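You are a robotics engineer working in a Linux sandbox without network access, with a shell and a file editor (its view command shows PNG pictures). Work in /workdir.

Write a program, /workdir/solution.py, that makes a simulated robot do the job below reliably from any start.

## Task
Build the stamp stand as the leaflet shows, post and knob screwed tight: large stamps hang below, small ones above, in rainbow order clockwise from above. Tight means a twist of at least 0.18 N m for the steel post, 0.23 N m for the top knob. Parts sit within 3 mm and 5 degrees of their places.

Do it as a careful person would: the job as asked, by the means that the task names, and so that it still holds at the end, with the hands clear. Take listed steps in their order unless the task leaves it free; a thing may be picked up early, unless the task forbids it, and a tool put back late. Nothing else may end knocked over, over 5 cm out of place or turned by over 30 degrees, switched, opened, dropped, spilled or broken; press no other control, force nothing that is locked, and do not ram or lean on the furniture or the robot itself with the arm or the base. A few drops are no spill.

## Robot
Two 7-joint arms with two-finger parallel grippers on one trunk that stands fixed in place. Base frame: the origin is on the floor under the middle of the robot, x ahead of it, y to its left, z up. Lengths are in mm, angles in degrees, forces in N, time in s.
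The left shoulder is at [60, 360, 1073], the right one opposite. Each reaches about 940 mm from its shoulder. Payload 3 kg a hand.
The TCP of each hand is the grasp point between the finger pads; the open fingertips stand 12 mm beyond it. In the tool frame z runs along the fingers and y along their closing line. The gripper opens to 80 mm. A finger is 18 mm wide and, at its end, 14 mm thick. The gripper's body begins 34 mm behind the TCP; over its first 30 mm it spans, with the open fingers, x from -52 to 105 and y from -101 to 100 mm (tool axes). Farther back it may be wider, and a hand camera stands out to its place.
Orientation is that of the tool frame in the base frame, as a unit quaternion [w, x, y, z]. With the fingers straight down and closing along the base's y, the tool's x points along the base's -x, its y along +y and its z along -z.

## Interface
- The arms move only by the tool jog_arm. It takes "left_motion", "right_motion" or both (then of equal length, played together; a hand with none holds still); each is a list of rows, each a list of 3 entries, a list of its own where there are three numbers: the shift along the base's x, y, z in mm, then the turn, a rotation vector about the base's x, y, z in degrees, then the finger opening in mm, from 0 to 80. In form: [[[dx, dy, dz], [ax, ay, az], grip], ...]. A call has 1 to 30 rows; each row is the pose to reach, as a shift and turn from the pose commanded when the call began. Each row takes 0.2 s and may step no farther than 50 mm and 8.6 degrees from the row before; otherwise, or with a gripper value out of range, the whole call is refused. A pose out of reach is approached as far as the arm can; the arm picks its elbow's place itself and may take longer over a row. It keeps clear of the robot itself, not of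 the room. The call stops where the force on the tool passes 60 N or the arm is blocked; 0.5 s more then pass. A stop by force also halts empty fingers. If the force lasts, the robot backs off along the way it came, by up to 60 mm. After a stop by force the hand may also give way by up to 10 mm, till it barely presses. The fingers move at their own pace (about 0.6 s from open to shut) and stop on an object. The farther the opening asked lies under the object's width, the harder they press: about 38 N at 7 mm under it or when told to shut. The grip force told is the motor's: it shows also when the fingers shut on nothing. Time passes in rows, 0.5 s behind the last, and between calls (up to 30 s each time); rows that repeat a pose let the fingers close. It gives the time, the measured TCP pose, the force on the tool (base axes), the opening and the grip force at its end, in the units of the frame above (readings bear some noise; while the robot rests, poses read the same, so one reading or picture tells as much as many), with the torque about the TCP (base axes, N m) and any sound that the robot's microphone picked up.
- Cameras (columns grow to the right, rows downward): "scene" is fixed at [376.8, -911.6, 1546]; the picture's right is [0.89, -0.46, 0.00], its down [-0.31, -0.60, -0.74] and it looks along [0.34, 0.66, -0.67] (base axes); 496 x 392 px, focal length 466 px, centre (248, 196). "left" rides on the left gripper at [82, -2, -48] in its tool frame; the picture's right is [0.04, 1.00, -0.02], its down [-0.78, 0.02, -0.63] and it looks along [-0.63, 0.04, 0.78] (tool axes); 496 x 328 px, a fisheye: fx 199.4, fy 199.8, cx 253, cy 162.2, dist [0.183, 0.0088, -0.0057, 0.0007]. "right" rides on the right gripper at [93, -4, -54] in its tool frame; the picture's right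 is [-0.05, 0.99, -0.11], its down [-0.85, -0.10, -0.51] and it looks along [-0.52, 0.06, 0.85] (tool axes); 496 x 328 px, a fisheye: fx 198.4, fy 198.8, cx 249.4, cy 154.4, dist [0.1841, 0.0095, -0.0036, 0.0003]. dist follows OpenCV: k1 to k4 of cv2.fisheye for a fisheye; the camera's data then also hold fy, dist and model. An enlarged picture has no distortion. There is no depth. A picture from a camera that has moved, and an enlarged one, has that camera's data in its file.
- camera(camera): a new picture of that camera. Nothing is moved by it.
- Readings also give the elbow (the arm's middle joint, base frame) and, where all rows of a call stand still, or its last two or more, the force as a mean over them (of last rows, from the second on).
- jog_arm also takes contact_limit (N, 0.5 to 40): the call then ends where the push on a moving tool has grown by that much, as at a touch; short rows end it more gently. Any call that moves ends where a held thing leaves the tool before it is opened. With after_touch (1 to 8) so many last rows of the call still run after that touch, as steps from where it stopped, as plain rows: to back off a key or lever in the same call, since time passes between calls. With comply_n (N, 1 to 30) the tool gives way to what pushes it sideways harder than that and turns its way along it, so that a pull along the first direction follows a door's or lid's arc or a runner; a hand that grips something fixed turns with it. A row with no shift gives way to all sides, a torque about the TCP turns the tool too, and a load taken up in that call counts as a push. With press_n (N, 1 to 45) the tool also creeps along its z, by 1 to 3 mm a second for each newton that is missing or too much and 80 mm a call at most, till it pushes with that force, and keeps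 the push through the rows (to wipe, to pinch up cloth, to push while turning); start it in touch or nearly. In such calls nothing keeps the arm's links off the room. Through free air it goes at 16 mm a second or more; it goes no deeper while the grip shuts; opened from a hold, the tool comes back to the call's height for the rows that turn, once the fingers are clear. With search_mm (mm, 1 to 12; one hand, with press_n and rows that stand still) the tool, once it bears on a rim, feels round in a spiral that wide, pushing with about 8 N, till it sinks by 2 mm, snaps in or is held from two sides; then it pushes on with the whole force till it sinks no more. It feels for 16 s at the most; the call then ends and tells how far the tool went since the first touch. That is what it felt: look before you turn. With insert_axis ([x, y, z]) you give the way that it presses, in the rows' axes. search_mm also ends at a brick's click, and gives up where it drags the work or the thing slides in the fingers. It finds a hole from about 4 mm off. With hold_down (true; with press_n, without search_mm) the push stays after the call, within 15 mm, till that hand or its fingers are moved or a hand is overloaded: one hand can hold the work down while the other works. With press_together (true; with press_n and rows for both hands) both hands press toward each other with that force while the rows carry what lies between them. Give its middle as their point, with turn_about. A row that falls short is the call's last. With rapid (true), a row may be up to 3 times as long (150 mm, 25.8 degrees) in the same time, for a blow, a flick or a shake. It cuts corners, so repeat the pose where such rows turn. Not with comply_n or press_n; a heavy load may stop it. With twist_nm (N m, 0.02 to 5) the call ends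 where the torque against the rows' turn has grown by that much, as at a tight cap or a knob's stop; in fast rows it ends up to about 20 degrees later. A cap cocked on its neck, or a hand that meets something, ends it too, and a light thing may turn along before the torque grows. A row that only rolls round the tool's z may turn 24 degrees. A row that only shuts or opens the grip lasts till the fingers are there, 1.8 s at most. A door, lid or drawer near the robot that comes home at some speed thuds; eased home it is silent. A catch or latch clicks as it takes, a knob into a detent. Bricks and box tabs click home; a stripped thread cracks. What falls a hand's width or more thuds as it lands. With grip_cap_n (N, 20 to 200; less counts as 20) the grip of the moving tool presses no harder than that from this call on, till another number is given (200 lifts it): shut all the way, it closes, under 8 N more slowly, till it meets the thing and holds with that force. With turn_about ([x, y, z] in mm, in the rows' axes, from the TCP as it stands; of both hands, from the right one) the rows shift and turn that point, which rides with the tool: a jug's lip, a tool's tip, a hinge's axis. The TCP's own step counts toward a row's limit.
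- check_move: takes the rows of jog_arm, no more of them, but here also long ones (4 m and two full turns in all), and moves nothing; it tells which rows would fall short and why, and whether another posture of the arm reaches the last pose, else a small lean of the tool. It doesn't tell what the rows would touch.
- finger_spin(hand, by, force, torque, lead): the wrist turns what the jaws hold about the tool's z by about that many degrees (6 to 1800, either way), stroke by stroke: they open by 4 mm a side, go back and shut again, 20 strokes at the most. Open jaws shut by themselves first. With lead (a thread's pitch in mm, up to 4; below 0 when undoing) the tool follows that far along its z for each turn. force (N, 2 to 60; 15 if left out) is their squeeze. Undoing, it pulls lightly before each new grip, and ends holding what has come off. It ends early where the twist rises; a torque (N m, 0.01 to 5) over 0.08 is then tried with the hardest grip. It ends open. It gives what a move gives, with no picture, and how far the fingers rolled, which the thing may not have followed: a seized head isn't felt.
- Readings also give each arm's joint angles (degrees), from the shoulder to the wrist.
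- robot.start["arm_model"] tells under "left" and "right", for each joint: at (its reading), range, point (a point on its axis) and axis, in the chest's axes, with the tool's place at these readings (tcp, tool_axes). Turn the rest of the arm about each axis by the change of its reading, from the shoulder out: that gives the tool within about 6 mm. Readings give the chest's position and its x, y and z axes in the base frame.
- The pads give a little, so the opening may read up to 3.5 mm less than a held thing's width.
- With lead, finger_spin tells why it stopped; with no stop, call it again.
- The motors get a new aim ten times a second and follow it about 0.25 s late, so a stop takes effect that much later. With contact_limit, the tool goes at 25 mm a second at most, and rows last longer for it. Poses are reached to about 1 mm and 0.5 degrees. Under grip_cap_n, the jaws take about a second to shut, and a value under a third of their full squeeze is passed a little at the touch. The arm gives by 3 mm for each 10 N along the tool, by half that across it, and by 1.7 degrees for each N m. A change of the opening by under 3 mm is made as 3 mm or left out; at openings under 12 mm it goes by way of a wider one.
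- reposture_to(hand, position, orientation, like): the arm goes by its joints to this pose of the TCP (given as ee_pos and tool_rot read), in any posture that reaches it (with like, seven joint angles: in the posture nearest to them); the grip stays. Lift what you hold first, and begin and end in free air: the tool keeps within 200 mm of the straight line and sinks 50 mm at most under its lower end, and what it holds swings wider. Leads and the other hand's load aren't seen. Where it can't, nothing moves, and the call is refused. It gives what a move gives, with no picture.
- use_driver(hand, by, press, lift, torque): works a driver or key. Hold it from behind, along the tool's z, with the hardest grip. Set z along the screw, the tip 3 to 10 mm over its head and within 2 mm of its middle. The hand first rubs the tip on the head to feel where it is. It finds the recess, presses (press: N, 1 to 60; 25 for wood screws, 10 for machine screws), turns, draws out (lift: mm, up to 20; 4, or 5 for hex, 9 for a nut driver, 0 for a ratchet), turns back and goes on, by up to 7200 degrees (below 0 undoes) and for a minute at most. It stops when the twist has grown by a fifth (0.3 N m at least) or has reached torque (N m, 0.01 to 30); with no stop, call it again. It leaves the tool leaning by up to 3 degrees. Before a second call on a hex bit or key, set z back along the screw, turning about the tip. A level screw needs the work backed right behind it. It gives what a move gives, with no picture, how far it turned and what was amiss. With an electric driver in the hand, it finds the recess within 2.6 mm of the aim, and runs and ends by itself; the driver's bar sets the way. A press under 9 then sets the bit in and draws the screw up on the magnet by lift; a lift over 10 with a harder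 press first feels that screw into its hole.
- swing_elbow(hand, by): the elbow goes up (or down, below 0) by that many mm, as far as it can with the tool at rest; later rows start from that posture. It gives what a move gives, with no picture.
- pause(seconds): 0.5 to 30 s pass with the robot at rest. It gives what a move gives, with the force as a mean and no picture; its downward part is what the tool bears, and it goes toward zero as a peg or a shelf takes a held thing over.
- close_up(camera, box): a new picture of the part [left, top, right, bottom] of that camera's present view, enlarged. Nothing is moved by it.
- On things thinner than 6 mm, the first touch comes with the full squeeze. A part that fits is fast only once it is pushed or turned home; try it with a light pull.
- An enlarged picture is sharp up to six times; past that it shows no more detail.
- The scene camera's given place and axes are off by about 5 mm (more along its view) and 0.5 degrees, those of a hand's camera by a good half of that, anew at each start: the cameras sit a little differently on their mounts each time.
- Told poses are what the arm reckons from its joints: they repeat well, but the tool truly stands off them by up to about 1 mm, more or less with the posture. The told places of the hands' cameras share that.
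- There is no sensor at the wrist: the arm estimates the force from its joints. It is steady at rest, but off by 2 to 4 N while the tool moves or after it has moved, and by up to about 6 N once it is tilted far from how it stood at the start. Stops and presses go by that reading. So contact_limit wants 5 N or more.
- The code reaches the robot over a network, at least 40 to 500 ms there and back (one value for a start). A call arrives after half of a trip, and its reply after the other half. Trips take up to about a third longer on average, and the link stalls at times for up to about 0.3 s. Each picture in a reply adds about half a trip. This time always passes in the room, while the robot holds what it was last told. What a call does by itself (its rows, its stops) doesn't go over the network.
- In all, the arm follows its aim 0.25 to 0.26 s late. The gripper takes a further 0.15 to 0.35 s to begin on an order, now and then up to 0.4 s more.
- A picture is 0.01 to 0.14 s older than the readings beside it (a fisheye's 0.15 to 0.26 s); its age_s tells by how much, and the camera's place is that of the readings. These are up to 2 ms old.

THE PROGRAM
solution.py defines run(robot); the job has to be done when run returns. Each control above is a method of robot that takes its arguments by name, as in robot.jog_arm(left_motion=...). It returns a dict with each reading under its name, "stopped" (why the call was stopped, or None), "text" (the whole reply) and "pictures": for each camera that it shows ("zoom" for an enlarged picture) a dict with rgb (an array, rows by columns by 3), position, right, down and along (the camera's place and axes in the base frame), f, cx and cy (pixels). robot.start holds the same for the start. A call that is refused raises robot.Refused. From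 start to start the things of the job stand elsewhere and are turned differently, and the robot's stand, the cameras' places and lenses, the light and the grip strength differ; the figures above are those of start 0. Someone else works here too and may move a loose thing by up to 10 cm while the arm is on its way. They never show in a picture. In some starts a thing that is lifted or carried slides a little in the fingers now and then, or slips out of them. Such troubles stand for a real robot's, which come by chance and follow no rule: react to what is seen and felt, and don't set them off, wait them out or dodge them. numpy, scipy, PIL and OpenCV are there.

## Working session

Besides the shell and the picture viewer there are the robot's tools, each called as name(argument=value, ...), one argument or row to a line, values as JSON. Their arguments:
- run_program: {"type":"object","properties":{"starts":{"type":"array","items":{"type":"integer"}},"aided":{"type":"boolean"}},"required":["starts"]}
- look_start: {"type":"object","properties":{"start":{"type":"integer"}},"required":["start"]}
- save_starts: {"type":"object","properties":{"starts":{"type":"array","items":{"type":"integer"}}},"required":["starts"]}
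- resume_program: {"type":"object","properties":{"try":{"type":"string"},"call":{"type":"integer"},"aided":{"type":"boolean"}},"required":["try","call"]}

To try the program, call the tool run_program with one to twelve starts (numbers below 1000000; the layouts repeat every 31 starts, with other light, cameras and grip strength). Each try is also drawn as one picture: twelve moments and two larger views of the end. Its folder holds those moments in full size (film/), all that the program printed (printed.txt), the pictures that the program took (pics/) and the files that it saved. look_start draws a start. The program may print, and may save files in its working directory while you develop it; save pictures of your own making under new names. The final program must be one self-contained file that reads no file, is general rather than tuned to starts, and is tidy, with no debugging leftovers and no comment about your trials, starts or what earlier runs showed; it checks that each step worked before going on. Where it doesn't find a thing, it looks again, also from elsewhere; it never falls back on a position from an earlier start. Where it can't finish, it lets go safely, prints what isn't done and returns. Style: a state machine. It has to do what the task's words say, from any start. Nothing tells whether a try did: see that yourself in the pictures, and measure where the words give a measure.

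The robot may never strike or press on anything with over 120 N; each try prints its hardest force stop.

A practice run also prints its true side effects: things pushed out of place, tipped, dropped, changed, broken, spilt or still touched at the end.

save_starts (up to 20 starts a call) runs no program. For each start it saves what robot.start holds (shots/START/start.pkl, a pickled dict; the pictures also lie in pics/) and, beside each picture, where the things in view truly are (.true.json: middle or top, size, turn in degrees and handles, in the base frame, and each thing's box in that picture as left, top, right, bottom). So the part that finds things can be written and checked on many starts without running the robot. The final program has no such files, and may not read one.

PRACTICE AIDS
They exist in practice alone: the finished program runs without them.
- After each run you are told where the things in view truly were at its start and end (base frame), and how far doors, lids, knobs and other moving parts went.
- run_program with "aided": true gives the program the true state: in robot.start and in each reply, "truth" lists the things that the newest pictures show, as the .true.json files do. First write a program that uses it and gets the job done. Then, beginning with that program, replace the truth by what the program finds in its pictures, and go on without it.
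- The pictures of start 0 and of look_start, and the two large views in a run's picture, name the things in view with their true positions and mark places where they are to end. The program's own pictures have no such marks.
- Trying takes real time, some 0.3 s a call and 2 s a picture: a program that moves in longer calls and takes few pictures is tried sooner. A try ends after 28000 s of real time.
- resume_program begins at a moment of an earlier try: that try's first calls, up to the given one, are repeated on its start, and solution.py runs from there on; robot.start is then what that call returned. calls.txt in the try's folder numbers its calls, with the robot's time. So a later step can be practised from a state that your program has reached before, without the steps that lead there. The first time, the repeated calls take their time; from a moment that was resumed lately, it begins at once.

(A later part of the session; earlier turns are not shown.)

View /tmp/m.png

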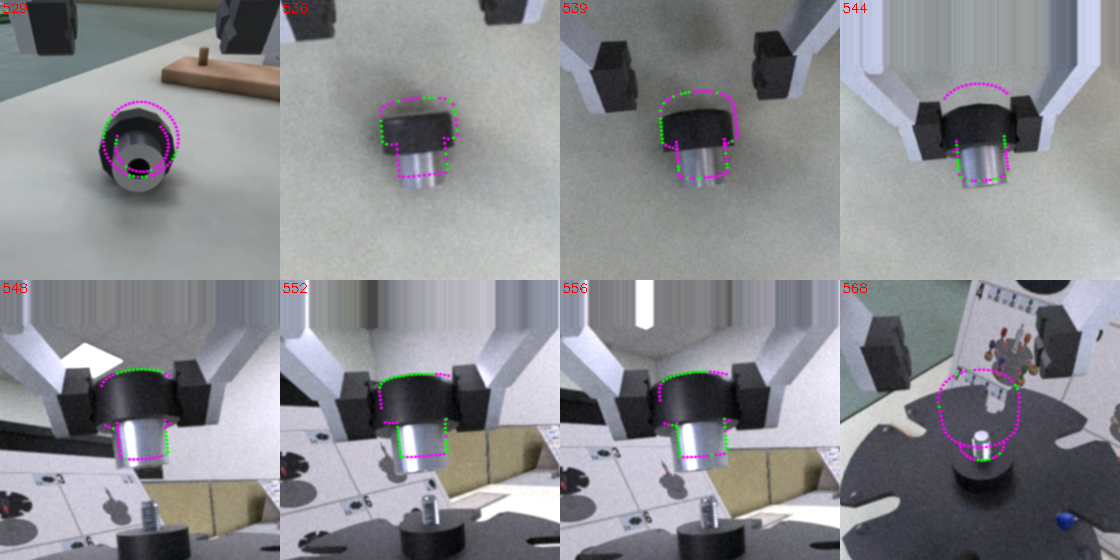

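```bash
cd /workdir/dev && wc -l *.py | tail -40; cat g_job.py
```

```text
    39 e2.py
    28 e3.py
    45 e4.py
    38 e5.py
   271 e_scene.py
     4 ed.py
   320 f_plan.py
    17 fa.py
    20 fa2.py
    96 fk.py
   683 g_job.py
    13 mv.py
    16 rp.py
    13 sv.py
    19 t1.py
    42 t10.py
    14 t11.py
    25 t2.py
    51 t3.py
    31 t4.py
    28 t5.py
    30 t6.py
    22 t7.py
     6 t8.py
    37 t9.py
     5 tops.py
    15 ty.py
    60 vt.py
    13 wb.py
    18 why.py
    11 x1.py
    16 x2.py
    16 x3.py
    20 x4.py
    15 x5.py
    13 x6.py
    18 x7.py
    10 yaws.py
   107 z_dev.py
  3650 total


# ---------------------------------------------------------------- the job

OVERVIEW_HEIGHT, FREE_HEIGHT = 1115.0, 1170.0
OVERVIEWS = ((440.0, 10.0), (380.0, 0.0), (490.0, 14.0))
CALIBRATION_POSES = ((-70, 0, 290), (-70, 0, 165), (0, 18, 165), (85, 0, 165), (165, -22, 165))
SEARCH_ROLLS = (0, 80, -70, 160)
SEARCH_GRID = tuple(itertools.product((500.0, 780.0), (-620.0, -360.0, -100.0, 160.0, 400.0)))
STROKE, USUAL_TURNS, LEAST_SINK = 270.0, {"post": 4.3, "knob": 6.0}, {"post": 3.0, "knob": 1.6}
SNUG_TWIST, PROOF_TWIST = 0.4, 0.33
MOST_VISITS, MOST_CORRECTIONS, MOST_HOIST = 20, 3, 12.0


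class Job:
    """The state machine. Each state is a method that returns the next state, or None at the end."""

    def __init__(self, robot):
        readings = dict(robot.start)
        self.robot = robot
        self.arms = [Arm(robot, hand, readings) for hand in HANDS]
        self.arm = self.arms[1]
        self.scene = self.planner = None
        self.views, self.measures, self.false_starts, self.second_looks = [], {}, 0, 0
        self.part = self.grasp = self.hold = None
        self.relay, self.spin, self.stand_turn, self.stand_shift = False, 0.0, 0.0, 0 * Z
        self.way_out, self.trouble = [], None
        self.wound = 0.0
        self.tight, self.inspected, self.moved_early = set(), set(), set()
        self.misses, self.corrections = collections.Counter(), collections.Counter()

    def run(self):
        state, visits = self.survey, collections.Counter()
        while state is not None:
            visits[state, self.part] += 1
            if visits[state, self.part] > MOST_VISITS:
                print(f"Giving up: {self.trouble or 'the work does not get on'}.")
                state = self.finish
            try:
                state = state()
            except (Trouble, self.robot.Refused) as trouble:
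                state, self.trouble = self.recover, trouble

    # ------------------------------------------------------------ moves and looks that the states share

    @property
    def calibrated(self):
        return len(self.measures) == len(self.arms)

    def held(self):
        return [] if self.hold is None else [self.part.at(self.arm.T @ self.hold)]

    def load(self):
        """The held part in the tool frame, if there is one."""
        return None if self.hold is None else self.part.at(self.hold)

    def go(self, goal, *beyond):
        """Takes the working arm to the goal if there is a clear way and it can go on from there. Tells whether it did."""
        stations = self.planner.route(self.arm, goal, self.load())
        if stations is None or not self.arm.can_go(*stations, *beyond):
            return False
        self.arm.move(*stations)
        return True

    def travel(self, goal, purpose=None):
        """Takes the working arm to the goal, if need be by way of its usual posture high over the desk.

        If it can't get there, the pose `purpose` isn't chosen again.
        """
        arm, beyond = self.arm, [] if purpose is None else [purpose]
        if self.go(goal, *beyond):
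            return
        if any(self.go(pose([x, np.clip(arm.T[1, 3], -500, 500), FREE_HEIGHT], arm.T[:3, :3])) for x in (450.0, 560.0)):
            arm.unwind()
            if self.go(goal, *beyond):
                return
        self.planner.banned += [(arm, T) for T in beyond]
        raise NoWay(f"the {arm.hand} arm has no way to the {self.part}")

    def park(self, arm):
        self.arm = arm
        goal = pose([400.0, 500.0 * arm.side, OVERVIEW_HEIGHT], tool_axes(0.0))
        if not arm.is_at(goal, 30.0):
            self.travel(goal)
            if arm.twisted:
                arm.unwind()

    def use(self, arm):
        """Makes this the working arm, with the other one out of its way."""
        self.park(self.arms[1 - self.arms.index(arm)])
        self.arm = arm
        return arm

    def look(self, point=None, radius=None, beside=()):
        """Takes a picture and measures in it the held part, the stand and the loose parts."""
        view = self.arm.look(point, radius)
        if self.hold is not None:
            self.hold = measure_hold(self.part, self.hold, view, self.scene.known)
        self.scene.observe(view, [*self.held(), *beside])
        if point is not None and not self.scene.complete:
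            self.scene.observe(self.arm.look(), [*self.held(), *beside])
        return view

    def go_and_look(self, point, roll, height, radius=None):
        """Looks at a point from nearby, with the hand rolled so far from its usual yaw."""
        nearest = min(self.arms, key=lambda arm: norm(point - arm.shoulder) - 150 * (arm is self.arm))
        arm = self.use(nearest) if self.hold is None else self.arm
        yaw = arm.azimuth(point) - arm.side * roll
        T = pose(point - 70 * heading(yaw) + height * Z, tool_axes(yaw))
        points = self.scene.obstacles()
        while arm.stretch(T) > EASY_STRETCH or self.planner.room(arm, T, points, FULL_OPENING, self.load()) < 25:
            T = shifted(T, 10 * Z - 15 * heading(arm.azimuth(T[:3, 3])))
        self.travel(T)
        return self.look(None if radius is None else point, radius)

    def look_around(self, spot, roll):
        """Takes a wide view of the desk round a spot. Returns it in a list, which is empty if the hand can't get there."""
        try:
            return [self.go_and_look(np.array([*spot[:2], self.scene.desk]), roll, 240.0)]
        except NoWay:
            return []

    def look_at_stand(self, roll):
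        view = self.go_and_look(self.scene.lead.origin - 20 * Z, roll, 140.0, 125.0)
        if self.scene.stand_known and self.scene.mounted("small disc"):
            self.scene.follow_lower_tier(view)
        return view

    def take(self, grasp):
        """Closes the fingers on a part, looking twice on the way in whether things are still as planned."""
        part, arm, scene, T = grasp.part, self.use(grasp.arm), self.scene, grasp.T
        arm.opening = grasp.width + SPARE_OPENING
        self.travel(hover_over(T), T)
        for short in (24.0, 0.0):
            before = {other: other.T for other in scene.known}
            wide = short or part.kind in PLATES
            self.look(*(self.stand_ball() if part in scene.stand else () if wide else (part.centre, part.radius + 60)))
            if not scene.complete or any(norm(other.origin - was[:3, 3]) > 8 for other, was in before.items()):
                raise Trouble(f"things have moved near the {part}")
            T = turned(shifted(T, part.origin - before[part][:3, 3]), swing(before[part][:3, 2], part.axis), part.origin)
            self.way_out = [hover_over(T)]
            if arm.creep(shifted(T, -short * T[:3, 2])):
                raise self.fumble(T, f"met something at the {part}")
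        self.close_on(part, grasp.width)

    def close_on(self, part, width):
        """Shuts the fingers on a part of this width. A fallen one may stay askew between them."""
        self.arm.grip(0)
        if not -5.5 < self.arm.gap - width < (3.5 if part.upright else SPARE_OPENING - 3):
            raise self.fumble(self.arm.T, f"didn't close on the {part}")

    def fumble(self, T, what):
        """The trouble of a grasp that failed. Others are tried before it is chosen again."""
        self.planner.banned.append((self.arm, T))
        return Trouble(f"the fingers {what}")

    def carry(self, grasp):
        """Notes that the part now rides with the hand. Unless the opening says otherwise, the fingers have squared it."""
        self.hold = inverse(self.arm.T) @ grasp.part.T
        axis = self.hold[:3, 2]
        if self.arm.gap < grasp.width + 3.5 * grasp.part.upright + 1:
            squared = grasp.part.at(turned(self.hold, swing(axis, axis * (Y if abs(axis[1]) > 0.8 else X + Z)), 0 * Z))
            self.hold = shifted(squared.T, -Y * squared.centre)
        self.scene.put(grasp.part)

    def release(self):
        """Opens the fingers in two steps, since a light part may follow one of them at first, and draws back."""
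        arm = self.arm
        if self.hold is not None:
            self.part.T, self.hold = arm.T @ self.hold, None
        self.way_out = [hover_over(arm.T)]
        width = max(arm.gap, self.part.grip_width)
        for spare in (3.0, SPARE_OPENING - 2):
            arm.grip(width + spare)
        self.back_out()

    def back_out(self):
        way, self.way_out = self.way_out, []
        if way:
            self.arm.move(*way, step=12.0)

    def stand_ball(self):
        lead = self.scene.lead
        return lead.centre, lead.radius + 35

    def line_up(self, spot=None):
        """Brings the held part near its place on the stand, or near a spot on the desk, and measures both.

        Returns the way in, or None if it has changed.
        """
        def way_in():
            return self.planner.way_in(self.part, spot if on_desk else self.scene.place_of(self.part), self.hold, self.spin, on_desk)

        on_desk = spot is not None
        planned = way_in()
        self.travel(planned[0], planned[-1])
        self.look()
        way = way_in()
        change = inverse(planned[0]) @ way[0]
        unchanged = norm(change[:3, 3]) < 7 and norm(turn_vector(change[:3, :3])) < 5
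        return way if unchanged and (on_desk or self.scene.stand_known) else None

    def miss(self, what):
        """The trouble of a part that missed its place. Every second time it is set down and gripped anew."""
        self.misses[self.part] += 1
        self.relay = self.misses[self.part] % 2 == 0 or "disc" in self.part.kind
        return Trouble(f"the {self.part} {what}")

    def is_caught(self):
        """Tries with a light pull whether the held part has caught on its thread."""
        return self.arm.creep(shifted(self.arm.T, 10 * Z), step=2.0, limit=8.0)

    def top_grasp(self, part, angle, shift=0 * Z):
        """A grasp along the stand's axis, from which the hand can roll clockwise by the angle.

        A part that is covered by a disc is gripped by its stud.
        """
        point, width = part.origin + Z * grasp_height(part, 0), part.grip_width
        if part.kind == STUD_OF.get(self.scene.lead.kind):
            point, width = part.point(SHOULDER + HUB_TOP) + Z * (fingertip_depth(0) + 1.8), 2 * STUD_RADIUS * part.scale
        arm = min(self.arms, key=lambda arm: max(arm.stretch(pose(point, DOWN)), arm.stretch(pose(point + shift, DOWN)),
                                                 660 + (arm is not self.arm)))
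        low, high = ROLL_RANGE[arm.hand]
        yaw = arm.azimuth(point) + np.clip(angle / 2, low + 5 + angle, high - 5)
        return Grasp(0.0, part, arm, 0, pose(point, tool_axes(yaw)), width)

    def stroke(self, angle, speed, sink, **options):
        """Rolls clockwise by `speed` a row while aiming `sink` mm lower. Returns the angle and whether it stopped."""
        arm, start = self.arm, self.arm.T
        self.way_out = [hover_over(start)]
        angles = np.linspace(0, angle, int(np.ceil(abs(angle) / speed)) + 1)
        poses = [shifted(turned(start, start[:3, 2] * a), -Z * (sink + (sink > 0) * THREAD_PITCH * a / 360)) for a in angles]
        stopped = arm.play([poses[0], *poses, shifted(poses[-1], Z * sink)], **options)
        return arm.attitude(start)[1] - arm.attitude(arm.T)[1], bool(stopped)

    def roll_left(self):
        """How far the hand can still roll clockwise."""
        return self.arm.roll(self.arm.T) - ROLL_RANGE[self.arm.hand][0] - 5

    def turns_left(self):
        """About how many more turns the thread takes."""
        return USUAL_TURNS[self.part.kind] - self.wound / 360

    def regrip(self):
        """Opens the fingers, rolls back for a full stroke and closes them again on the post or the knob."""
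        arm, part = self.arm, self.part
        arm.grip(part.grip_width + SPARE_OPENING)
        if norm((arm.T - part.T)[:2, 3]) > 5.5:
            raise Trouble(f"the stand has shifted under the {part}")
        start, angle = arm.T, STROKE - self.roll_left()
        rolls = [turned(start, -start[:3, 2] * angle * share) for share in eased(abs(angle) / 22, 2)]
        thread_left = max(1.0, THREAD_PITCH * self.turns_left())
        height = self.scene.place_of(part)[2, 3] + grasp_height(part, 0) + thread_left
        goal = pose([*part.origin[:2], height], tool_axes(arm.attitude(start)[1] + angle))
        if arm.play(rolls):
            raise Trouble(f"the hand met something at the {part}")
        arm.move(goal)
        self.close_on(part, part.grip_width)

    # ------------------------------------------------------------ states: getting to know the desk

    def survey(self):
        """Looks over the desk from above and finds its height, the foot, the discs and the leaflet."""
        (left, right), (x, tilt) = self.arms, OVERVIEWS[self.false_starts % len(OVERVIEWS)]
        views = []
        for arm, y in ((right, -520.0), (left, 0.0), (left, 280.0), (right, -250.0)):
            rise = Z * max(0.0, OVERVIEW_HEIGHT - 60 - arm.T[2, 3])
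            arm.move(shifted(arm.T, rise), pose([x, y, OVERVIEW_HEIGHT], tool_axes(0.0, tilt)))
            views.append(arm.look())
        self.views = sorted(views, key=lambda view: view.eye[1])
        desk, scale = np.mean(list(self.measures.values()), 0) if self.calibrated else (find_desk_height(self.views), 1.0)
        parts = []
        for kind in PLATES:
            parts.append(first_sight(kind, parts[0].scale if parts else scale, views, desk, parts))
            if parts[-1] is None:
                raise Trouble(f"the {kind} isn't to be seen")
        leaflet = find_leaflet(views, parts[0])
        if leaflet is None:
            raise Trouble("the leaflet isn't to be seen")
        for part in parts * self.calibrated:
            part.scale = scale
        self.scene = Scene(desk, parts[0], parts[1:], refine_leaflet(leaflet, views) if self.calibrated else leaflet)
        self.planner = Planner(self.scene, self.arms)
        return self.take_stock if self.calibrated else self.calibrate

    def calibrate(self):
        """Looks at a large part from all round, to learn how a camera sits, the desk's height and the kit's scale."""
        arm = self.use(next(arm for arm in self.arms[::-1] if arm not in self.measures))
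        part = min(self.scene.known, key=lambda part: norm(part.origin - arm.shoulder))
        azimuth, views = arm.azimuth(part.origin), []
        for roll, tilt, height in CALIBRATION_POSES:
< truncated lines 333-406 >
...      self.corrections[correction, self.part] += 1
                return correction
        if top in OTHER_SIZE and top not in self.inspected and all(part.kind != top for part in scene.loose):
            return self.inspect
        if not scene.loose:
            return self.finish
        if top == "foot" and not planner.reaches_stand():
            return self.plan_relay([scene.foot])
        step = min(map(step_of, scene.loose))
        for part in (part for part in scene.loose if step_of(part) > step and part not in self.moved_early):
            if part.upright and norm(part.origin - scene.foot.origin) < 260 and not planner.is_handy(part) and planner.any_grasps(part):
                return self.plan_relay([part])
        grasps = {part: planner.grasps(part) for part in scene.loose if step_of(part) == step}
        self.stand_turn, self.grasp = planner.next_move(grasps)
        if self.grasp is None:
            return self.plan_relay(list(grasps))
        self.part, self.relay, self.stand_shift = self.grasp.part, False, 0 * Z
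        return self.move_stand if self.stand_turn else self.fetch

    def plan_relay(self, parts):
        """Gets ready to move one of the parts to a handier place, or something that is in their way."""
        self.grasp = self.planner.clearing_move(parts)
        if self.grasp is None:
            self.stand_turn, self.stand_shift = 0.0, self.planner.stand_shift(parts)
            if self.stand_shift is not None:
                return self.move_stand
            self.second_looks += 1
            self.planner.banned.clear()
            if self.second_looks % 5:
                self.look_around(parts[0].centre, SEARCH_ROLLS[self.second_looks % len(SEARCH_ROLLS)])
            else:
                self.scene.disbelieve(parts[0])
            raise Trouble(f"the {parts[0]} can't be gripped")
        self.part, self.relay = self.grasp.part, True
        return self.fetch

    def fetch(self):
        """Picks the chosen part up. A disc will hide the stand, so the stand is measured first."""
        part, arm = self.part, self.use(self.grasp.arm)
        if "disc" in part.kind and not self.relay:
            self.sight_stud()
        self.take(self.grasp)
        self.carry(self.grasp)
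        self.way_out = [shifted(arm.T, lift_of(part, arm.T))]
        self.back_out()
        if "disc" in part.kind or not part.upright:
            self.look()
        return self.deliver

    def sight_stud(self):
        stud = self.scene.mounted(STUD_OF[self.part.kind]).point(STUD_TOP)
        T = pose(stud + 40 * Z, tool_axes(self.arm.azimuth(stud)))
        self.travel(shifted(T, T[:3, 0] * max(0.0, 1.1 * (self.arm.stretch(T) - EASY_STRETCH))))
        self.look(*self.stand_ball())

    def deliver(self):
        """Decides where the held part goes: to its place if the hand can take it there, else back to the desk."""
        if not self.scene.stand_known:
            self.look_around(self.scene.foot.origin, 0)
        if self.relay or not self.scene.stand_known:
            return self.set_down
        cost, self.spin = self.planner.placings(self.arm, self.part, self.hold, self.scene.place_of(self.part))[0]
        if not np.isfinite(cost):
            return self.set_down
        return self.hang if self.part.colour else self.mount

    def set_down(self):
        """Sets the held part down on a free spot of the desk."""
        arm, part = self.arm, self.part
        place, self.spin = self.planner.resting_place(arm, part, self.hold)
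        way = self.line_up(place)
        if way is None:
            return self.set_down
        above, down = way
        self.way_out = [above]
        if not arm.creep(shifted(down, 3 * Z), limit=6.0):
            arm.creep(shifted(down, -4 * Z), step=1.5, limit=5.0)
        self.scene.put(part, self.scene.loose)
        self.moved_early.add(part)
        self.release()
        part.T = pose([*part.origin[:2], place[2, 3]], turn(Z * self.spin) @ place[:3, :3])
        self.look(part.centre, part.radius + 70)
        return self.choose

    def mount(self):
        """Lowers a disc, the post or the knob over its stud."""
        arm, part = self.arm, self.part
        way = self.line_up()
        if way is None:
            return self.deliver
        above, seat = way
        self.way_out = [above]
        if not arm.creep(shifted(above, (6 - STUD_GAP) * Z), limit=6.0):
            arm.creep(shifted(seat, -4 * Z), step=2.5, limit=6.0)
        tip = above[2, 3] - STUD_GAP
        sunk = (arm.T[2, 3] if tip < arm.T[2, 3] < tip + 4 else tip) - LEAST_SINK.get(part.kind, 3.0)
        lowest, highest = (seat[2, 3], sunk) if part.kind in SCREWED else (seat[2, 3] - 3, seat[2, 3] + 3)
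        for feel_for_hole in (True, False, False):
            if feel_for_hole and arm.T[2, 3] > sunk - 1:
                arm.play([arm.T] * 4, press_n=8.0, search_mm=5.0, insert_axis=[0.0, 0.0, -1.0])
            elif not highest <= arm.T[2, 3] < sunk:
                break
            arm.creep(shifted(arm.T, Z * (seat[2, 3] - 4 - arm.T[2, 3])), step=2.5, limit=6.0)
        if not (lowest < arm.T[2, 3] < highest or part.kind in SCREWED and self.is_caught()):
            raise self.miss("didn't go onto its stud")
        move_together(self.scene.stand, pose((arm.T - seat)[:3, 3] * [1, 1, 0]))
        if part.kind in SCREWED:
            self.scene.put(part, self.scene.stand)
            self.wound = 0.0
            return self.screw
        self.release()
        return self.check

    def hang(self):
        """Slides a stamp's neck into its slot and lowers its head onto the disc."""
        arm = self.arm
        way = self.line_up()
        if way is None:
            return self.deliver
        _, entry, over, seat = way
        out = self.scene.place_of(self.part)[:3, 0]
        self.way_out = [arm.T]
        if arm.creep(entry, shifted(entry, -out * (self.part.radius + 4))):
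            raise self.miss("met something before its slot")
        self.way_out = [entry] + self.way_out
        if arm.creep(over, shifted(seat, 0.3 * Z), step=4.0, limit=8.0) and norm((arm.T - seat)[:2, 3]) > 2.5:
            raise self.miss("didn't slide into its slot")
        self.release()
        return self.check

    def check(self):
        """Measures where the part that was just let go has come to rest."""
        scene, part = self.scene, self.part
        view = self.look(*self.stand_ball(), beside=[part]) if part.colour else self.look(beside=[part])
        if not scene.find_on_stand(part, view):
            scene.put(part, scene.missing)
            raise Trouble(f"the {part} isn't on the stand")
        scene.put(part, scene.stand)
        return self.choose

    def adjust(self):
        """Takes a part that is on the stand but off its place, and moves it there."""
        scene, part = self.scene, self.part
        grasps = self.planner.grasps(part)
        if not grasps:
            return self.choose
        grasp = min(grasps, key=lambda grasp: grasp.cost - 5 * (grasp.arm is self.arm))
        self.take(grasp)
        self.carry(grasp)
        if "disc" in part.kind:
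            self.look()
        shift, angle = scene.off_place(self.held()[0])
        start, goal = self.arm.T, turned(shifted(self.arm.T, -shift * [1, 1, 0]), -angle * Z)
        self.arm.creep(shifted(start, 3 * Z), shifted(goal, 3 * Z), goal, step=2.0)
        self.release()
        return self.check

    def realign(self):
        """Turns back the small disc that the knob has dragged along. The knob then has to be tightened anew."""
        scene, part = self.scene, self.part
        self.take(self.top_grasp(part, 0.0))
        self.tight.discard(scene.mounted("knob"))
        angle, _ = self.stroke(scene.off_place(part)[1], 0.5, 0.0)
        part.T = turned(part.T, -angle * Z)
        self.release()
        return self.choose

    def screw(self):
        """Gets a hold of the post or the knob, which stands on its stud, with the tool along its axis."""
        part, scene, hold = self.part, self.scene, self.hold
        if hold is None:
            self.take(self.top_grasp(part, STROKE))
            return self.run_down
        if angle_between(hold[:3, 2], -Z) < 3 and norm(hold[:3, 3] - Z * grasp_height(part, 0)) < 3:
            part.T, self.hold = pose(self.arm.T[:3, 3] - Z * hold[2, 3]), None
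            return self.run_down
        self.release()
        part.T = pose([*scene.place_of(part)[:2, 3], part.origin[2]])
        return self.screw

    def run_down(self):
        """Makes one stroke down the thread. Pressing on the part keeps the foot from turning along.

        The knob goes slowly near the end, since a late stop would turn the post and the small disc along.
        """
        if self.roll_left() < 30:
            self.regrip()
        gently = self.part.kind == "knob" and self.turns_left() < 2.5
        angle, snug = self.stroke(self.roll_left(), 3.0 if gently else 12.0, 6.0, twist_nm=PROOF_TWIST if gently else SNUG_TWIST)
        self.wound += angle
        return self.tighten if snug or self.turns_left() < -4 else self.run_down

    def tighten(self):
        """Tries with a fresh grip whether the part bears more than the twist asked for, at once and without turning."""
        part = self.part
        self.regrip()
        overdue = self.turns_left() < -4
        angle, firm = self.stroke(30.0, 1.5, 9.0 if overdue else 6.0, twist_nm=PROOF_TWIST)
        self.wound += angle
        if overdue and not firm:
            raise Trouble(f"the {part} doesn't get tight")
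        if not firm or angle > 6:
            return self.tighten if firm else self.run_down
        if self.turns_left() > 2:
            self.wound += self.stroke(self.roll_left() - STROKE, 6.0, 0.0)[0]
            raise Trouble(f"the {part} binds on its thread")
        return self.bed_in if part.kind == "post" else self.let_go

    def bed_in(self):
        """Keeps a firm twist on the post for a while, so that it doesn't give when the knob is tightened on it."""
        self.stroke(72.0, 0.3, 12.0)
        return self.let_go

    def let_go(self):
        """Lets go of the tight post or knob."""
        part, scene = self.part, self.scene
        self.release()
        part.T = scene.place_of(part)
        self.tight.add(part)
        return self.remeasure

    def move_stand(self):
        """Takes the stand's weight by its top, and turns empty slots to the front or shifts it aside."""
        scene = self.scene
        self.part = scene.mounted("knob") or scene.mounted("post") or scene.foot
        self.take(self.top_grasp(self.part, self.stand_turn, self.stand_shift))
        arm, start, hoist = self.arm, self.arm.T, 0.0
        while hoist < MOST_HOIST and arm.T[2, 3] < start[2, 3] + 1:
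            arm.play([shifted(arm.T, 3 * Z)])
            hoist += 3
        if self.stand_turn:
            self.stroke(self.stand_turn, 8.0, 0.0)
        else:
            arm.play(arm.through([shifted(arm.T, self.stand_shift)], step=6.0))
        arm.play(arm.through([shifted(arm.T, -hoist * Z)], step=2.0))
        motion = arm.T @ inverse(start)
        move_together(scene.stand, turned(pose((arm.T - start)[:3, 3] * [1, 1, 0]), Z * bearing(motion[:3, 0]), arm.T[:3, 3]))
        self.release()
        return self.remeasure

    def remeasure(self):
        """Finds out anew how the stand is turned, after the hand has twisted it."""
        self.scene.stand_known = False
        self.look_at_stand(np.clip(-self.arm.side * self.arm.roll(self.arm.T), -60, 100))
        return self.choose

    def inspect(self):
        """Looks at the stand from three sides once a tier is full, to see that every stamp still hangs in its slot."""
        scene = self.scene
        top, stamps = scene.stand[-1].kind, [part for part in scene.stand if part.colour]
        expected, found = set(), set()
        for roll in (140, 30, -80):
            try:
                view = self.look_at_stand(roll)
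            except NoWay:
                continue
            if not scene.stand_known:
                return self.choose
            shown = {stamp for stamp in stamps if Outline(stamp, view, scene.known).share > 0.35} - found
            expected |= shown
            found |= {stamp for stamp in shown if scene.find_on_stand(stamp, view)}
        for self.part in expected - found:
            scene.put(self.part, scene.missing)
            raise Trouble(f"the {self.part} has left its slot")
        self.inspected.add(top)
        return self.choose

    # ------------------------------------------------------------ states: trouble and the end

    def recover(self):
        """Gets the hand back into free air after a trouble and finds out what it still holds."""
        arm = self.arm
        if not self.calibrated or self.scene.area is None:
            self.false_starts += 1
            return self.survey
        if isinstance(self.trouble, Bump):
            self.scene.stand_known = False
        if self.hold is not None and (arm.lost_hold or arm.gap < 3):
            self.part.T, self.hold = arm.T @ self.hold, None
            self.scene.put(self.part, self.scene.missing)
            self.way_out = [shifted(arm.T, LIFT * Z)] * bool(self.way_out)
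        if self.hold is None and arm.opening == 0:
            arm.grip(max(arm.gap, self.part.grip_width) + SPARE_OPENING)
        self.back_out()
        self.look()
        return self.choose

    def finish(self):
        """Lets go of what is held, takes the hands away and says what isn't done."""
        steps = [self.back_out, self.set_down] * (self.hold is not None) + [self.empty_hand]
        steps += [functools.partial(self.park, arm) for arm in self.arms if self.planner]
        for step in steps:
            with contextlib.suppress(Trouble, self.robot.Refused):
                step()
        undone = self.undone()
        print(f"Not done: {'; '.join(undone)}." if undone else "The stamp stand is built.")
        return None

    def empty_hand(self):
        """Lowers what is still held till it rests on something, and lets go."""
        for part in self.held():
            self.arm.creep(shifted(self.arm.T, Z * (self.scene.desk - part.lowest)), limit=6.0)
        if self.arm.opening == 0:
            self.release()
            if self.part not in self.scene.known:
                self.scene.put(self.part, self.scene.loose)

    def undone(self):
        scene = self.scene
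        if scene is None or scene.area is None:
            return ["the whole stand"]
        absent = scene.loose + scene.missing + self.held()
        return ([f"the {part} isn't on the stand" for part in absent]
                + [f"the {part} isn't tight" for part in scene.stand if part.kind in SCREWED and part not in self.tight]
                + [f"the {part} is off its place" for part in scene.stand[1:] if not scene.sits_well(part, 3.0, 5.0)])


def run(robot):
    Job(robot).run()
```

```bash
cd /workdir/dev && sed -n 325,410p g_job.py; cat e_scene.py
```

```text
    def confirm(self, part):
        """Looks at a part from other sides and seeks it in those views together.

        If no two of them show it, it counts only where it keeps its place among the kit.
        """
        scene, centre, views = self.scene, part.centre, []
        for roll in SEARCH_ROLLS:
            views += self.look_around(part.centre, roll)
            if len(views) > 2 and part in scene.doubtful + scene.missing:
                scene.put(part, scene.missing)
                scene.look_for_missing(views)
            if part not in scene.doubtful:
                return
        if norm(part.centre - centre) > 20 or scene.beyond_kit(centre) > USUAL_STRAY / 2:
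            scene.put(part, scene.missing)
        part.only_seen_from = None

    def sort_out(self):
        """Settles the stamps' colours and the kit's area, once all parts have been found."""
        tell_colours_apart([part for part in self.scene.loose if part.colour])
        self.scene.mark_out(self.views)
        return self.choose

    # ------------------------------------------------------------ states: building

    def choose(self):
        """Decides what comes next in the leaflet's order, and how to get at it."""
        scene, planner = self.scene, self.planner
        if self.hold is not None:
            return self.deliver
        if not scene.complete:
            return self.search
        top = scene.stand[-1].kind
        self.part = scene.stand[-1]
        if top in SCREWED and self.part not in self.tight:
            return self.screw
        kind, most_angle, correction = ("small disc", 3.2, self.realign) if top == "knob" else (top, 2.0, self.adjust)
        for self.part in (part for part in scene.stand[1:] if part.kind == kind):
            if not scene.sits_well(self.part, 1.8, most_angle) and self.corrections[correction, self.part] < MOST_CORRECTIONS:
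                self.corrections[correction, self.part] += 1
                return correction
        if top in OTHER_SIZE and top not in self.inspected and all(part.kind != top for part in scene.loose):
            return self.inspect
        if not scene.loose:
            return self.finish
        if top == "foot" and not planner.reaches_stand():
            return self.plan_relay([scene.foot])
        step = min(map(step_of, scene.loose))
        for part in (part for part in scene.loose if step_of(part) > step and part not in self.moved_early):
            if part.upright and norm(part.origin - scene.foot.origin) < 260 and not planner.is_handy(part) and planner.any_grasps(part):
                return self.plan_relay([part])
        grasps = {part: planner.grasps(part) for part in scene.loose if step_of(part) == step}
        self.stand_turn, self.grasp = planner.next_move(grasps)
        if self.grasp is None:
            return self.plan_relay(list(grasps))
        self.part, self.relay, self.stand_shift = self.grasp.part, False, 0 * Z
        return self.move_stand if self.stand_turn else self.fetch

    def plan_relay(self, parts):
        """Gets ready to move one of the parts to a handier place, or something that is in their way."""
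        self.grasp = self.planner.clearing_move(parts)
        if self.grasp is None:
            self.stand_turn, self.stand_shift = 0.0, self.planner.stand_shift(parts)
            if self.stand_shift is not None:
                return self.move_stand
            self.second_looks += 1
            self.planner.banned.clear()
            if self.second_looks % 5:
                self.look_around(parts[0].centre, SEARCH_ROLLS[self.second_looks % len(SEARCH_ROLLS)])
            else:
                self.scene.disbelieve(parts[0])
            raise Trouble(f"the {parts[0]} can't be gripped")
        self.part, self.relay = self.grasp.part, True
        return self.fetch

    def fetch(self):
        """Picks the chosen part up. A disc will hide the stand, so the stand is measured first."""
        part, arm = self.part, self.use(self.grasp.arm)
        if "disc" in part.kind and not self.relay:
            self.sight_stud()
        self.take(self.grasp)
        self.carry(self.grasp)
        self.way_out = [shifted(arm.T, lift_of(part, arm.T))]
        self.back_out()
        if "disc" in part.kind or not part.upright:


# ---------------------------------------------------------------- the scene

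STEPS = ("large disc", "post", "large stamp", "small disc", "knob", "small stamp")
CARRIER = {
    "large disc": ("foot", SHOULDER), "post": ("large disc", HUB_TOP), "large stamp": ("large disc", PLATE - HEAD_UNDER),
    "small disc": ("post", SHOULDER), "knob": ("small disc", HUB_TOP), "small stamp": ("small disc", PLATE - HEAD_UNDER),
}
STUD_OF = {"large disc": "foot", "post": "foot", "small disc": "post", "knob": "post"}
MONITOR_BEHIND = 215.0
USUAL_STRAY, FARTHEST_STRAY = 100.0, 280.0


def step_of(part):
    return STEPS.index(part.kind)


@functools.lru_cache(maxsize=None)
def surface_points(kind):
    points = []
    for _, radius, low, high in Part(kind, pose(), 1.0).cylinders():
        for z in np.linspace(low, high, int((high - low) / 16) + 2):
            for r in np.arange(radius, 3.0, -12.0) if z == high else [radius]:
                points.append(heading(np.linspace(0, 360, 6 + int(0.55 * r), endpoint=False)) * r + Z * z)
    return np.concatenate(points)


def move_together(parts, motion):
    for part in parts:
        part.T = motion @ part.T


class Scene:
    """What is known of the desk: the stand so far, the loose parts and those yet to be found."""

    def __init__(self, desk, foot, discs, leaflet):
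        self.desk, self.leaflet = desk, leaflet
        self.stand, self.loose = [foot], list(discs)
        self.missing = [Part(kind, foot.T, foot.scale, colour) for kind in OTHER_SIZE for colour in RAINBOW]
        self.missing += [Part(kind, foot.T, foot.scale) for kind in ("post", "knob")]
        self.stand_known, self.area, self.mirages = True, None, []
        width, slope = (LEAFLET_WIDTH + 8) * Y, turn(Y * LEAFLET_LEAN) @ Z * (LEAFLET_LENGTH + 4)
        self.fixed = apply(leaflet, np.concatenate([
            sheet_points(-width / 2 - 4 * X, width, slope, 12.0),
            sheet_points(-width / 2 + 5 * Z, width, X * slope[0], 25.0),
            sheet_points(MONITOR_BEHIND * X - 420 * Y, 760 * Y, 430 * Z, 22.0) / norm(leaflet[:3, 0])]))

    @property
    def foot(self):
        return self.stand[0]

    @property
    def lead(self):
        """The part by which the stand is measured: its uppermost disc, or the bare foot."""
        return self.mounted("small disc") or self.mounted("large disc") or self.foot

    @property
    def known(self):
        return self.stand + self.loose

    @property
    def doubtful(self):
        return [part for part in self.loose if part.only_seen_from is not None]

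    @property
    def complete(self):
        return self.stand_known and not self.missing and not self.doubtful

    def mounted(self, kind):
        return next((part for part in self.stand if part.kind == kind), None)

    def put(self, part, group=None):
        """Files the part under the stand, the loose or the missing parts; under none while it is held."""
        for parts in (self.stand, self.loose, self.missing):
            if part in parts and part.kind != "foot":
                parts.remove(part)
        if group is not None and part.kind != "foot":
            group.append(part)
        self.stand[1:] = sorted(self.stand[1:], key=step_of)

    def mark_out(self, views):
        """Notes the area that the kit lies in, which is sure to be desk, and the post's block with its peg."""
        points = np.concatenate([part.origin + RING * part.radius for part in self.known])
        self.area = cv2.convexHull(np.float32(points[:, :2]))
        for post in (part for part in self.loose if part.kind == "post" and part.lowest > self.desk + 5):
            block = np.concatenate([BLOCK_TOP, BLOCK_TOP - Z * BLOCK_HEIGHT / 2, np.outer([8, 16, 24], Z)])
            self.fixed = np.concatenate([self.fixed, apply(find_block(post, views), block)])

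    def obstacles(self, without=()):
        parts = [part for part in self.known if part not in without]
        return np.concatenate([self.fixed] + [apply(part.T, surface_points(part.kind) * part.scale) for part in parts])

    def obstacles_near(self, part, origin, on_stand):
        """What is in the way of the part at this place. On the stand, its own seat isn't."""
        points = self.obstacles([part])
        far = norm((points - origin)[:, :2])
        if on_stand:
            far[far < np.where(self.mounted(CARRIER[part.kind][0]).distance(points) < 1, 45, 20)] = np.inf
        return points[far < 420]

    def cleared(self, until=None):
        """The scene without its loose parts, and with the stand built up to the turn of the part `until`."""
        future = copy.copy(self)
        future.stand, future.loose = list(self.stand), []
        for part in sorted(self.loose, key=step_of) if until else ():
            if step_of(part) < step_of(until) + bool(until.colour):
                future.stand += [part.at(turned(future.place_of(part), Z * angle, self.foot.origin)) for angle in (0, 30)]
        return future

    def place_of(self, part):
        """The pose in which the part belongs on the stand. A stamp's x axis points out of its slot."""
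        kind, height = CARRIER[part.kind]
        carrier = self.mounted(kind)
        if not part.colour:
            yaw = (self.mounted("large disc") or part).yaw
            return pose([*self.mounted(STUD_OF[part.kind]).origin[:2], carrier.point(height)[2]], turn(Z * yaw))
        yaw = carrier.yaw - 60 * RAINBOW.index(part.colour)
        return pose(carrier.point(height) + heading(yaw) * (carrier.radius - SEAT_DEPTH * part.scale), turn(Z * yaw))

    def off_place(self, part):
        """How far the part is shifted from its place, and how far its slots are turned from the lower disc's."""
        place = self.place_of(part)
        return part.origin - place[:3, 3], wrap(part.yaw - bearing(place[:3, 0]), 60) * (part.kind == "small disc")

    def sits_well(self, part, most_shift, most_angle):
        shift, angle = self.off_place(part)
        return abs(angle) < most_angle and (not part.colour or norm(shift) < most_shift)

    def find_on_stand(self, part, view):
        """Measures a disc on its stud or a stamp in its slot. False if it isn't there."""
        place, others = self.place_of(part), self.known
        for out in (0, 6, 12, 18) if part.colour else (0,):
            trial = part.at(pose(place[:3, 3] + out * place[:3, 0], turn(Z * part.yaw)))
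            if not part.colour:
                turn_to_slots(trial, [view])
            fit([trial], [view], desk_freedoms(trial) + (slide(Z),) * (not part.colour), others)
            if trial.score >= GOOD_FIT and abs(trial.origin[2] - place[2, 3]) < 3.5:
                yaw = bearing(place[:3, 0]) + wrap(trial.yaw - bearing(place[:3, 0]), 60)
                part.T = pose(trial.origin, turn(Z * yaw))
                if not part.colour:
                    move_together(set(self.stand) - {part}, pose((part.origin - place[:3, 3]) * [1, 1, 0]))
                return True
        return False

    def inset(self, point):
        """How far a point lies inside the area that the kit was found in."""
        return 0.0 if self.area is None else cv2.pointPolygonTest(self.area, tuple(point[:2]), True)

    def beyond_kit(self, point):
        return max(0.0, -self.inset(point))

    def is_desk(self, spot, radius):
        return self.inset(spot) > radius - 25

    def free_spots(self, part, room):
        """Places on the desk with this much room all round."""
        spots = work_grid(12.0, self.desk).reshape(-1, 3)
        spots = spots[[self.is_desk(spot, part.radius) for spot in spots]]
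        points = self.obstacles([part])
        gaps = cKDTree(points[points[:, 2] < self.desk + 130, :2]).query(spots[:, :2])[0]
        return spots[gaps > room], gaps[gaps > room]

    def check_plates(self, views):
        """Measures the foot and the discs. One that isn't at the same place in two views needs another look."""
        for part in self.known:
            seen_in = witnesses(part, views, self.known)
            part.only_seen_from = None if len(seen_in) > 1 else (seen_in or views)[0].eye
        self.stand_known = self.foot.only_seen_from is None

    def observe(self, view, held=()):
        """Brings the scene up to date with a view."""
        view.leaflet = self.leaflet
        if all(part.kind != "foot" for part in held):
            self.follow_stand(view, held)
        for part in list(self.loose):
            self.follow_loose(part, view, [*self.known, *held])
        self.look_for_missing([view], held)

    def follow_loose(self, part, view, others):
        """Measures a loose part, if the view shows enough of it."""
        share, doubtful = Outline(part, view, others).share, part in self.doubtful
        if share < 0.3 or view.pixels_per_mm(part.centre) < (0.5 if doubtful else 0.75):
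            return
        trial = part.at(part.T)
        score = fit_loose(trial, [view], others, 4.0)
        if doubtful and score >= SURE_FIT and part.kind not in SCREWED and part.shows_two_sides(view.eye, part.only_seen_from):
            part.only_seen_from = None
        if share > (0.35 if part.kind in PLATES else 0.6):
            if score >= GOOD_FIT and view.pins_down(part.centre):
                part.T = trial.T
            elif score < POOR_FIT and (part.missed_from is None or part.shows_two_sides(view.eye, part.missed_from)):
                part.missed_from = view.eye
                self.put(part, self.missing)

    def look_for_missing(self, views, held=()):
        for view in views:
            view.leaflet = self.leaflet
        for part in list(self.missing):
            may_be_mounted = self.stand_known and part.kind not in SCREWED and self.mounted(CARRIER[part.kind][0])
            if may_be_mounted and self.find_on_stand(part, views[-1]):
                self.put(part, self.stand)
        for thorough in (False, True):
            for sought in [part for part in self.missing if thorough or part.kind not in SCREWED or self.area is None]:
                options = [(rating - self.beyond_kit(guess.centre) / 2000, guess)
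                           for rating, guess in sightings(sought, views, self.desk, [*self.known, *held], thorough)
                           if self.beyond_kit(guess.centre) < (FARTHEST_STRAY if thorough else USUAL_STRAY)
                           and all(norm(guess.centre - mirage.centre) > 40 for mirage in self.mirages if mirage.kind == guess.kind)]
                if options:
                    found = max(options, key=lambda option: option[0])[1]
                    part = self.identify(found, views) if sought.colour else sought
                    part.T, part.only_seen_from = found.T, found.only_seen_from
                    self.put(part, self.loose)

    def disbelieve(self, part):
        """Takes what was thought to be the part for something else, so that it is sought elsewhere."""
        self.mirages.append(part.at(part.T))
        self.put(part, self.missing)

    def identify(self, stamp, views):
        """Which of the missing stamps this one is, by its hue and by where they were last seen."""
        hue = hue_of(stamp, views, self.known)
        part = min((part for part in self.missing if (part.kind, part.hues) == (stamp.kind, stamp.hues)),
                   key=lambda part: abs(part.hue - hue) - 30 * (norm(part.origin - stamp.origin) < 10))
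        if self.area is None:
            part.hue = hue
        return part

    def follow_stand(self, view, held):
        """Measures the stand, and looks for it if it isn't where it was."""
        if self.stand_known:
            shown = [part for part in self.stand[::-1] if part.kind in PLATES and view.pixels_per_mm(part.centre) > 0.75
                     and unit(view.eye - part.origin)[2] > 0.28 and Outline(part, view, [*self.known, *held]).share > 0.3]
            self.stand_known = not shown or any(self.fit_stand(part, part.T, view, held) for part in shown)
        if not self.stand_known:
            lead = self.lead
            guesses = [lead] + candidates(lead, [view], lead.origin[2], others=self.loose, most=3)
            guesses += candidates(self.foot, [view], self.desk, others=self.loose, most=3)
            places = (self.likeliest_turn(lead, np.r_[guess.origin[:2], lead.origin[2]], view) for guess in guesses)
            self.stand_known = any(self.fit_stand(lead, T, view, held, 12.0) for T in places)

    def fit_stand(self, plate, T, view, held, reach=5.0):
        """Fits one of the stand's plates, beginning at the pose T. Only the uppermost one makes fine corrections."""
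        T = shifted(T, Z * (self.desk - self.foot.origin[2]))
        others = [*(part.at(T @ inverse(plate.T) @ part.T) for part in self.stand), *self.loose, *held]
        trial = plate.at(T)
        fit_resting(trial, [view], others, reach)
        if trial.score >= SURE_FIT and (plate is self.lead or norm(trial.origin - plate.origin) > 4):
            move_together(self.stand, trial.T @ inverse(plate.T))
        return trial.score >= SURE_FIT

    def follow_lower_tier(self, view):
        """Measures how the large disc and its stamps are turned against the small disc."""
        tier = [part for part in self.stand if part.kind.startswith("large")]
        trials = [[part.at(turned(part.T, Z * angle, tier[0].origin)) for part in tier] for angle in (0, 7, 14)]
        best = max(trials, key=lambda trial: fit(trial, [view], (*ON_DESK, pivot(Z)), self.known))
        if best[0].score >= SURE_FIT:
            move_together(tier, best[0].T @ inverse(tier[0].T))

    def likeliest_turn(self, lead, origin, view):
        """The pose of the stand's leading part at this place, turned by its slots and the stamps' colours."""
        trial = lead.at(pose(origin, lead.T[:3, :3]))
        if "disc" in lead.kind:
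            turn_to_slots(trial, [view])

        def colours_seen(T):
            heads = [(part.hues, apply(T @ inverse(lead.T), part.point(HEAD_TOP - 5) + RING * 7)) for part in self.stand if part.colour]
            return sum((view.sees(head) & (view.tint(view.project(head), hues) > 0.45)).mean() for hues, head in heads)

        step = max(range(-2, 4), key=lambda step: colours_seen(turned(trial.T, Z * 60 * step)) - 0.15 * np.sqrt(abs(step)))
        return turned(trial.T, Z * 60 * step)
```

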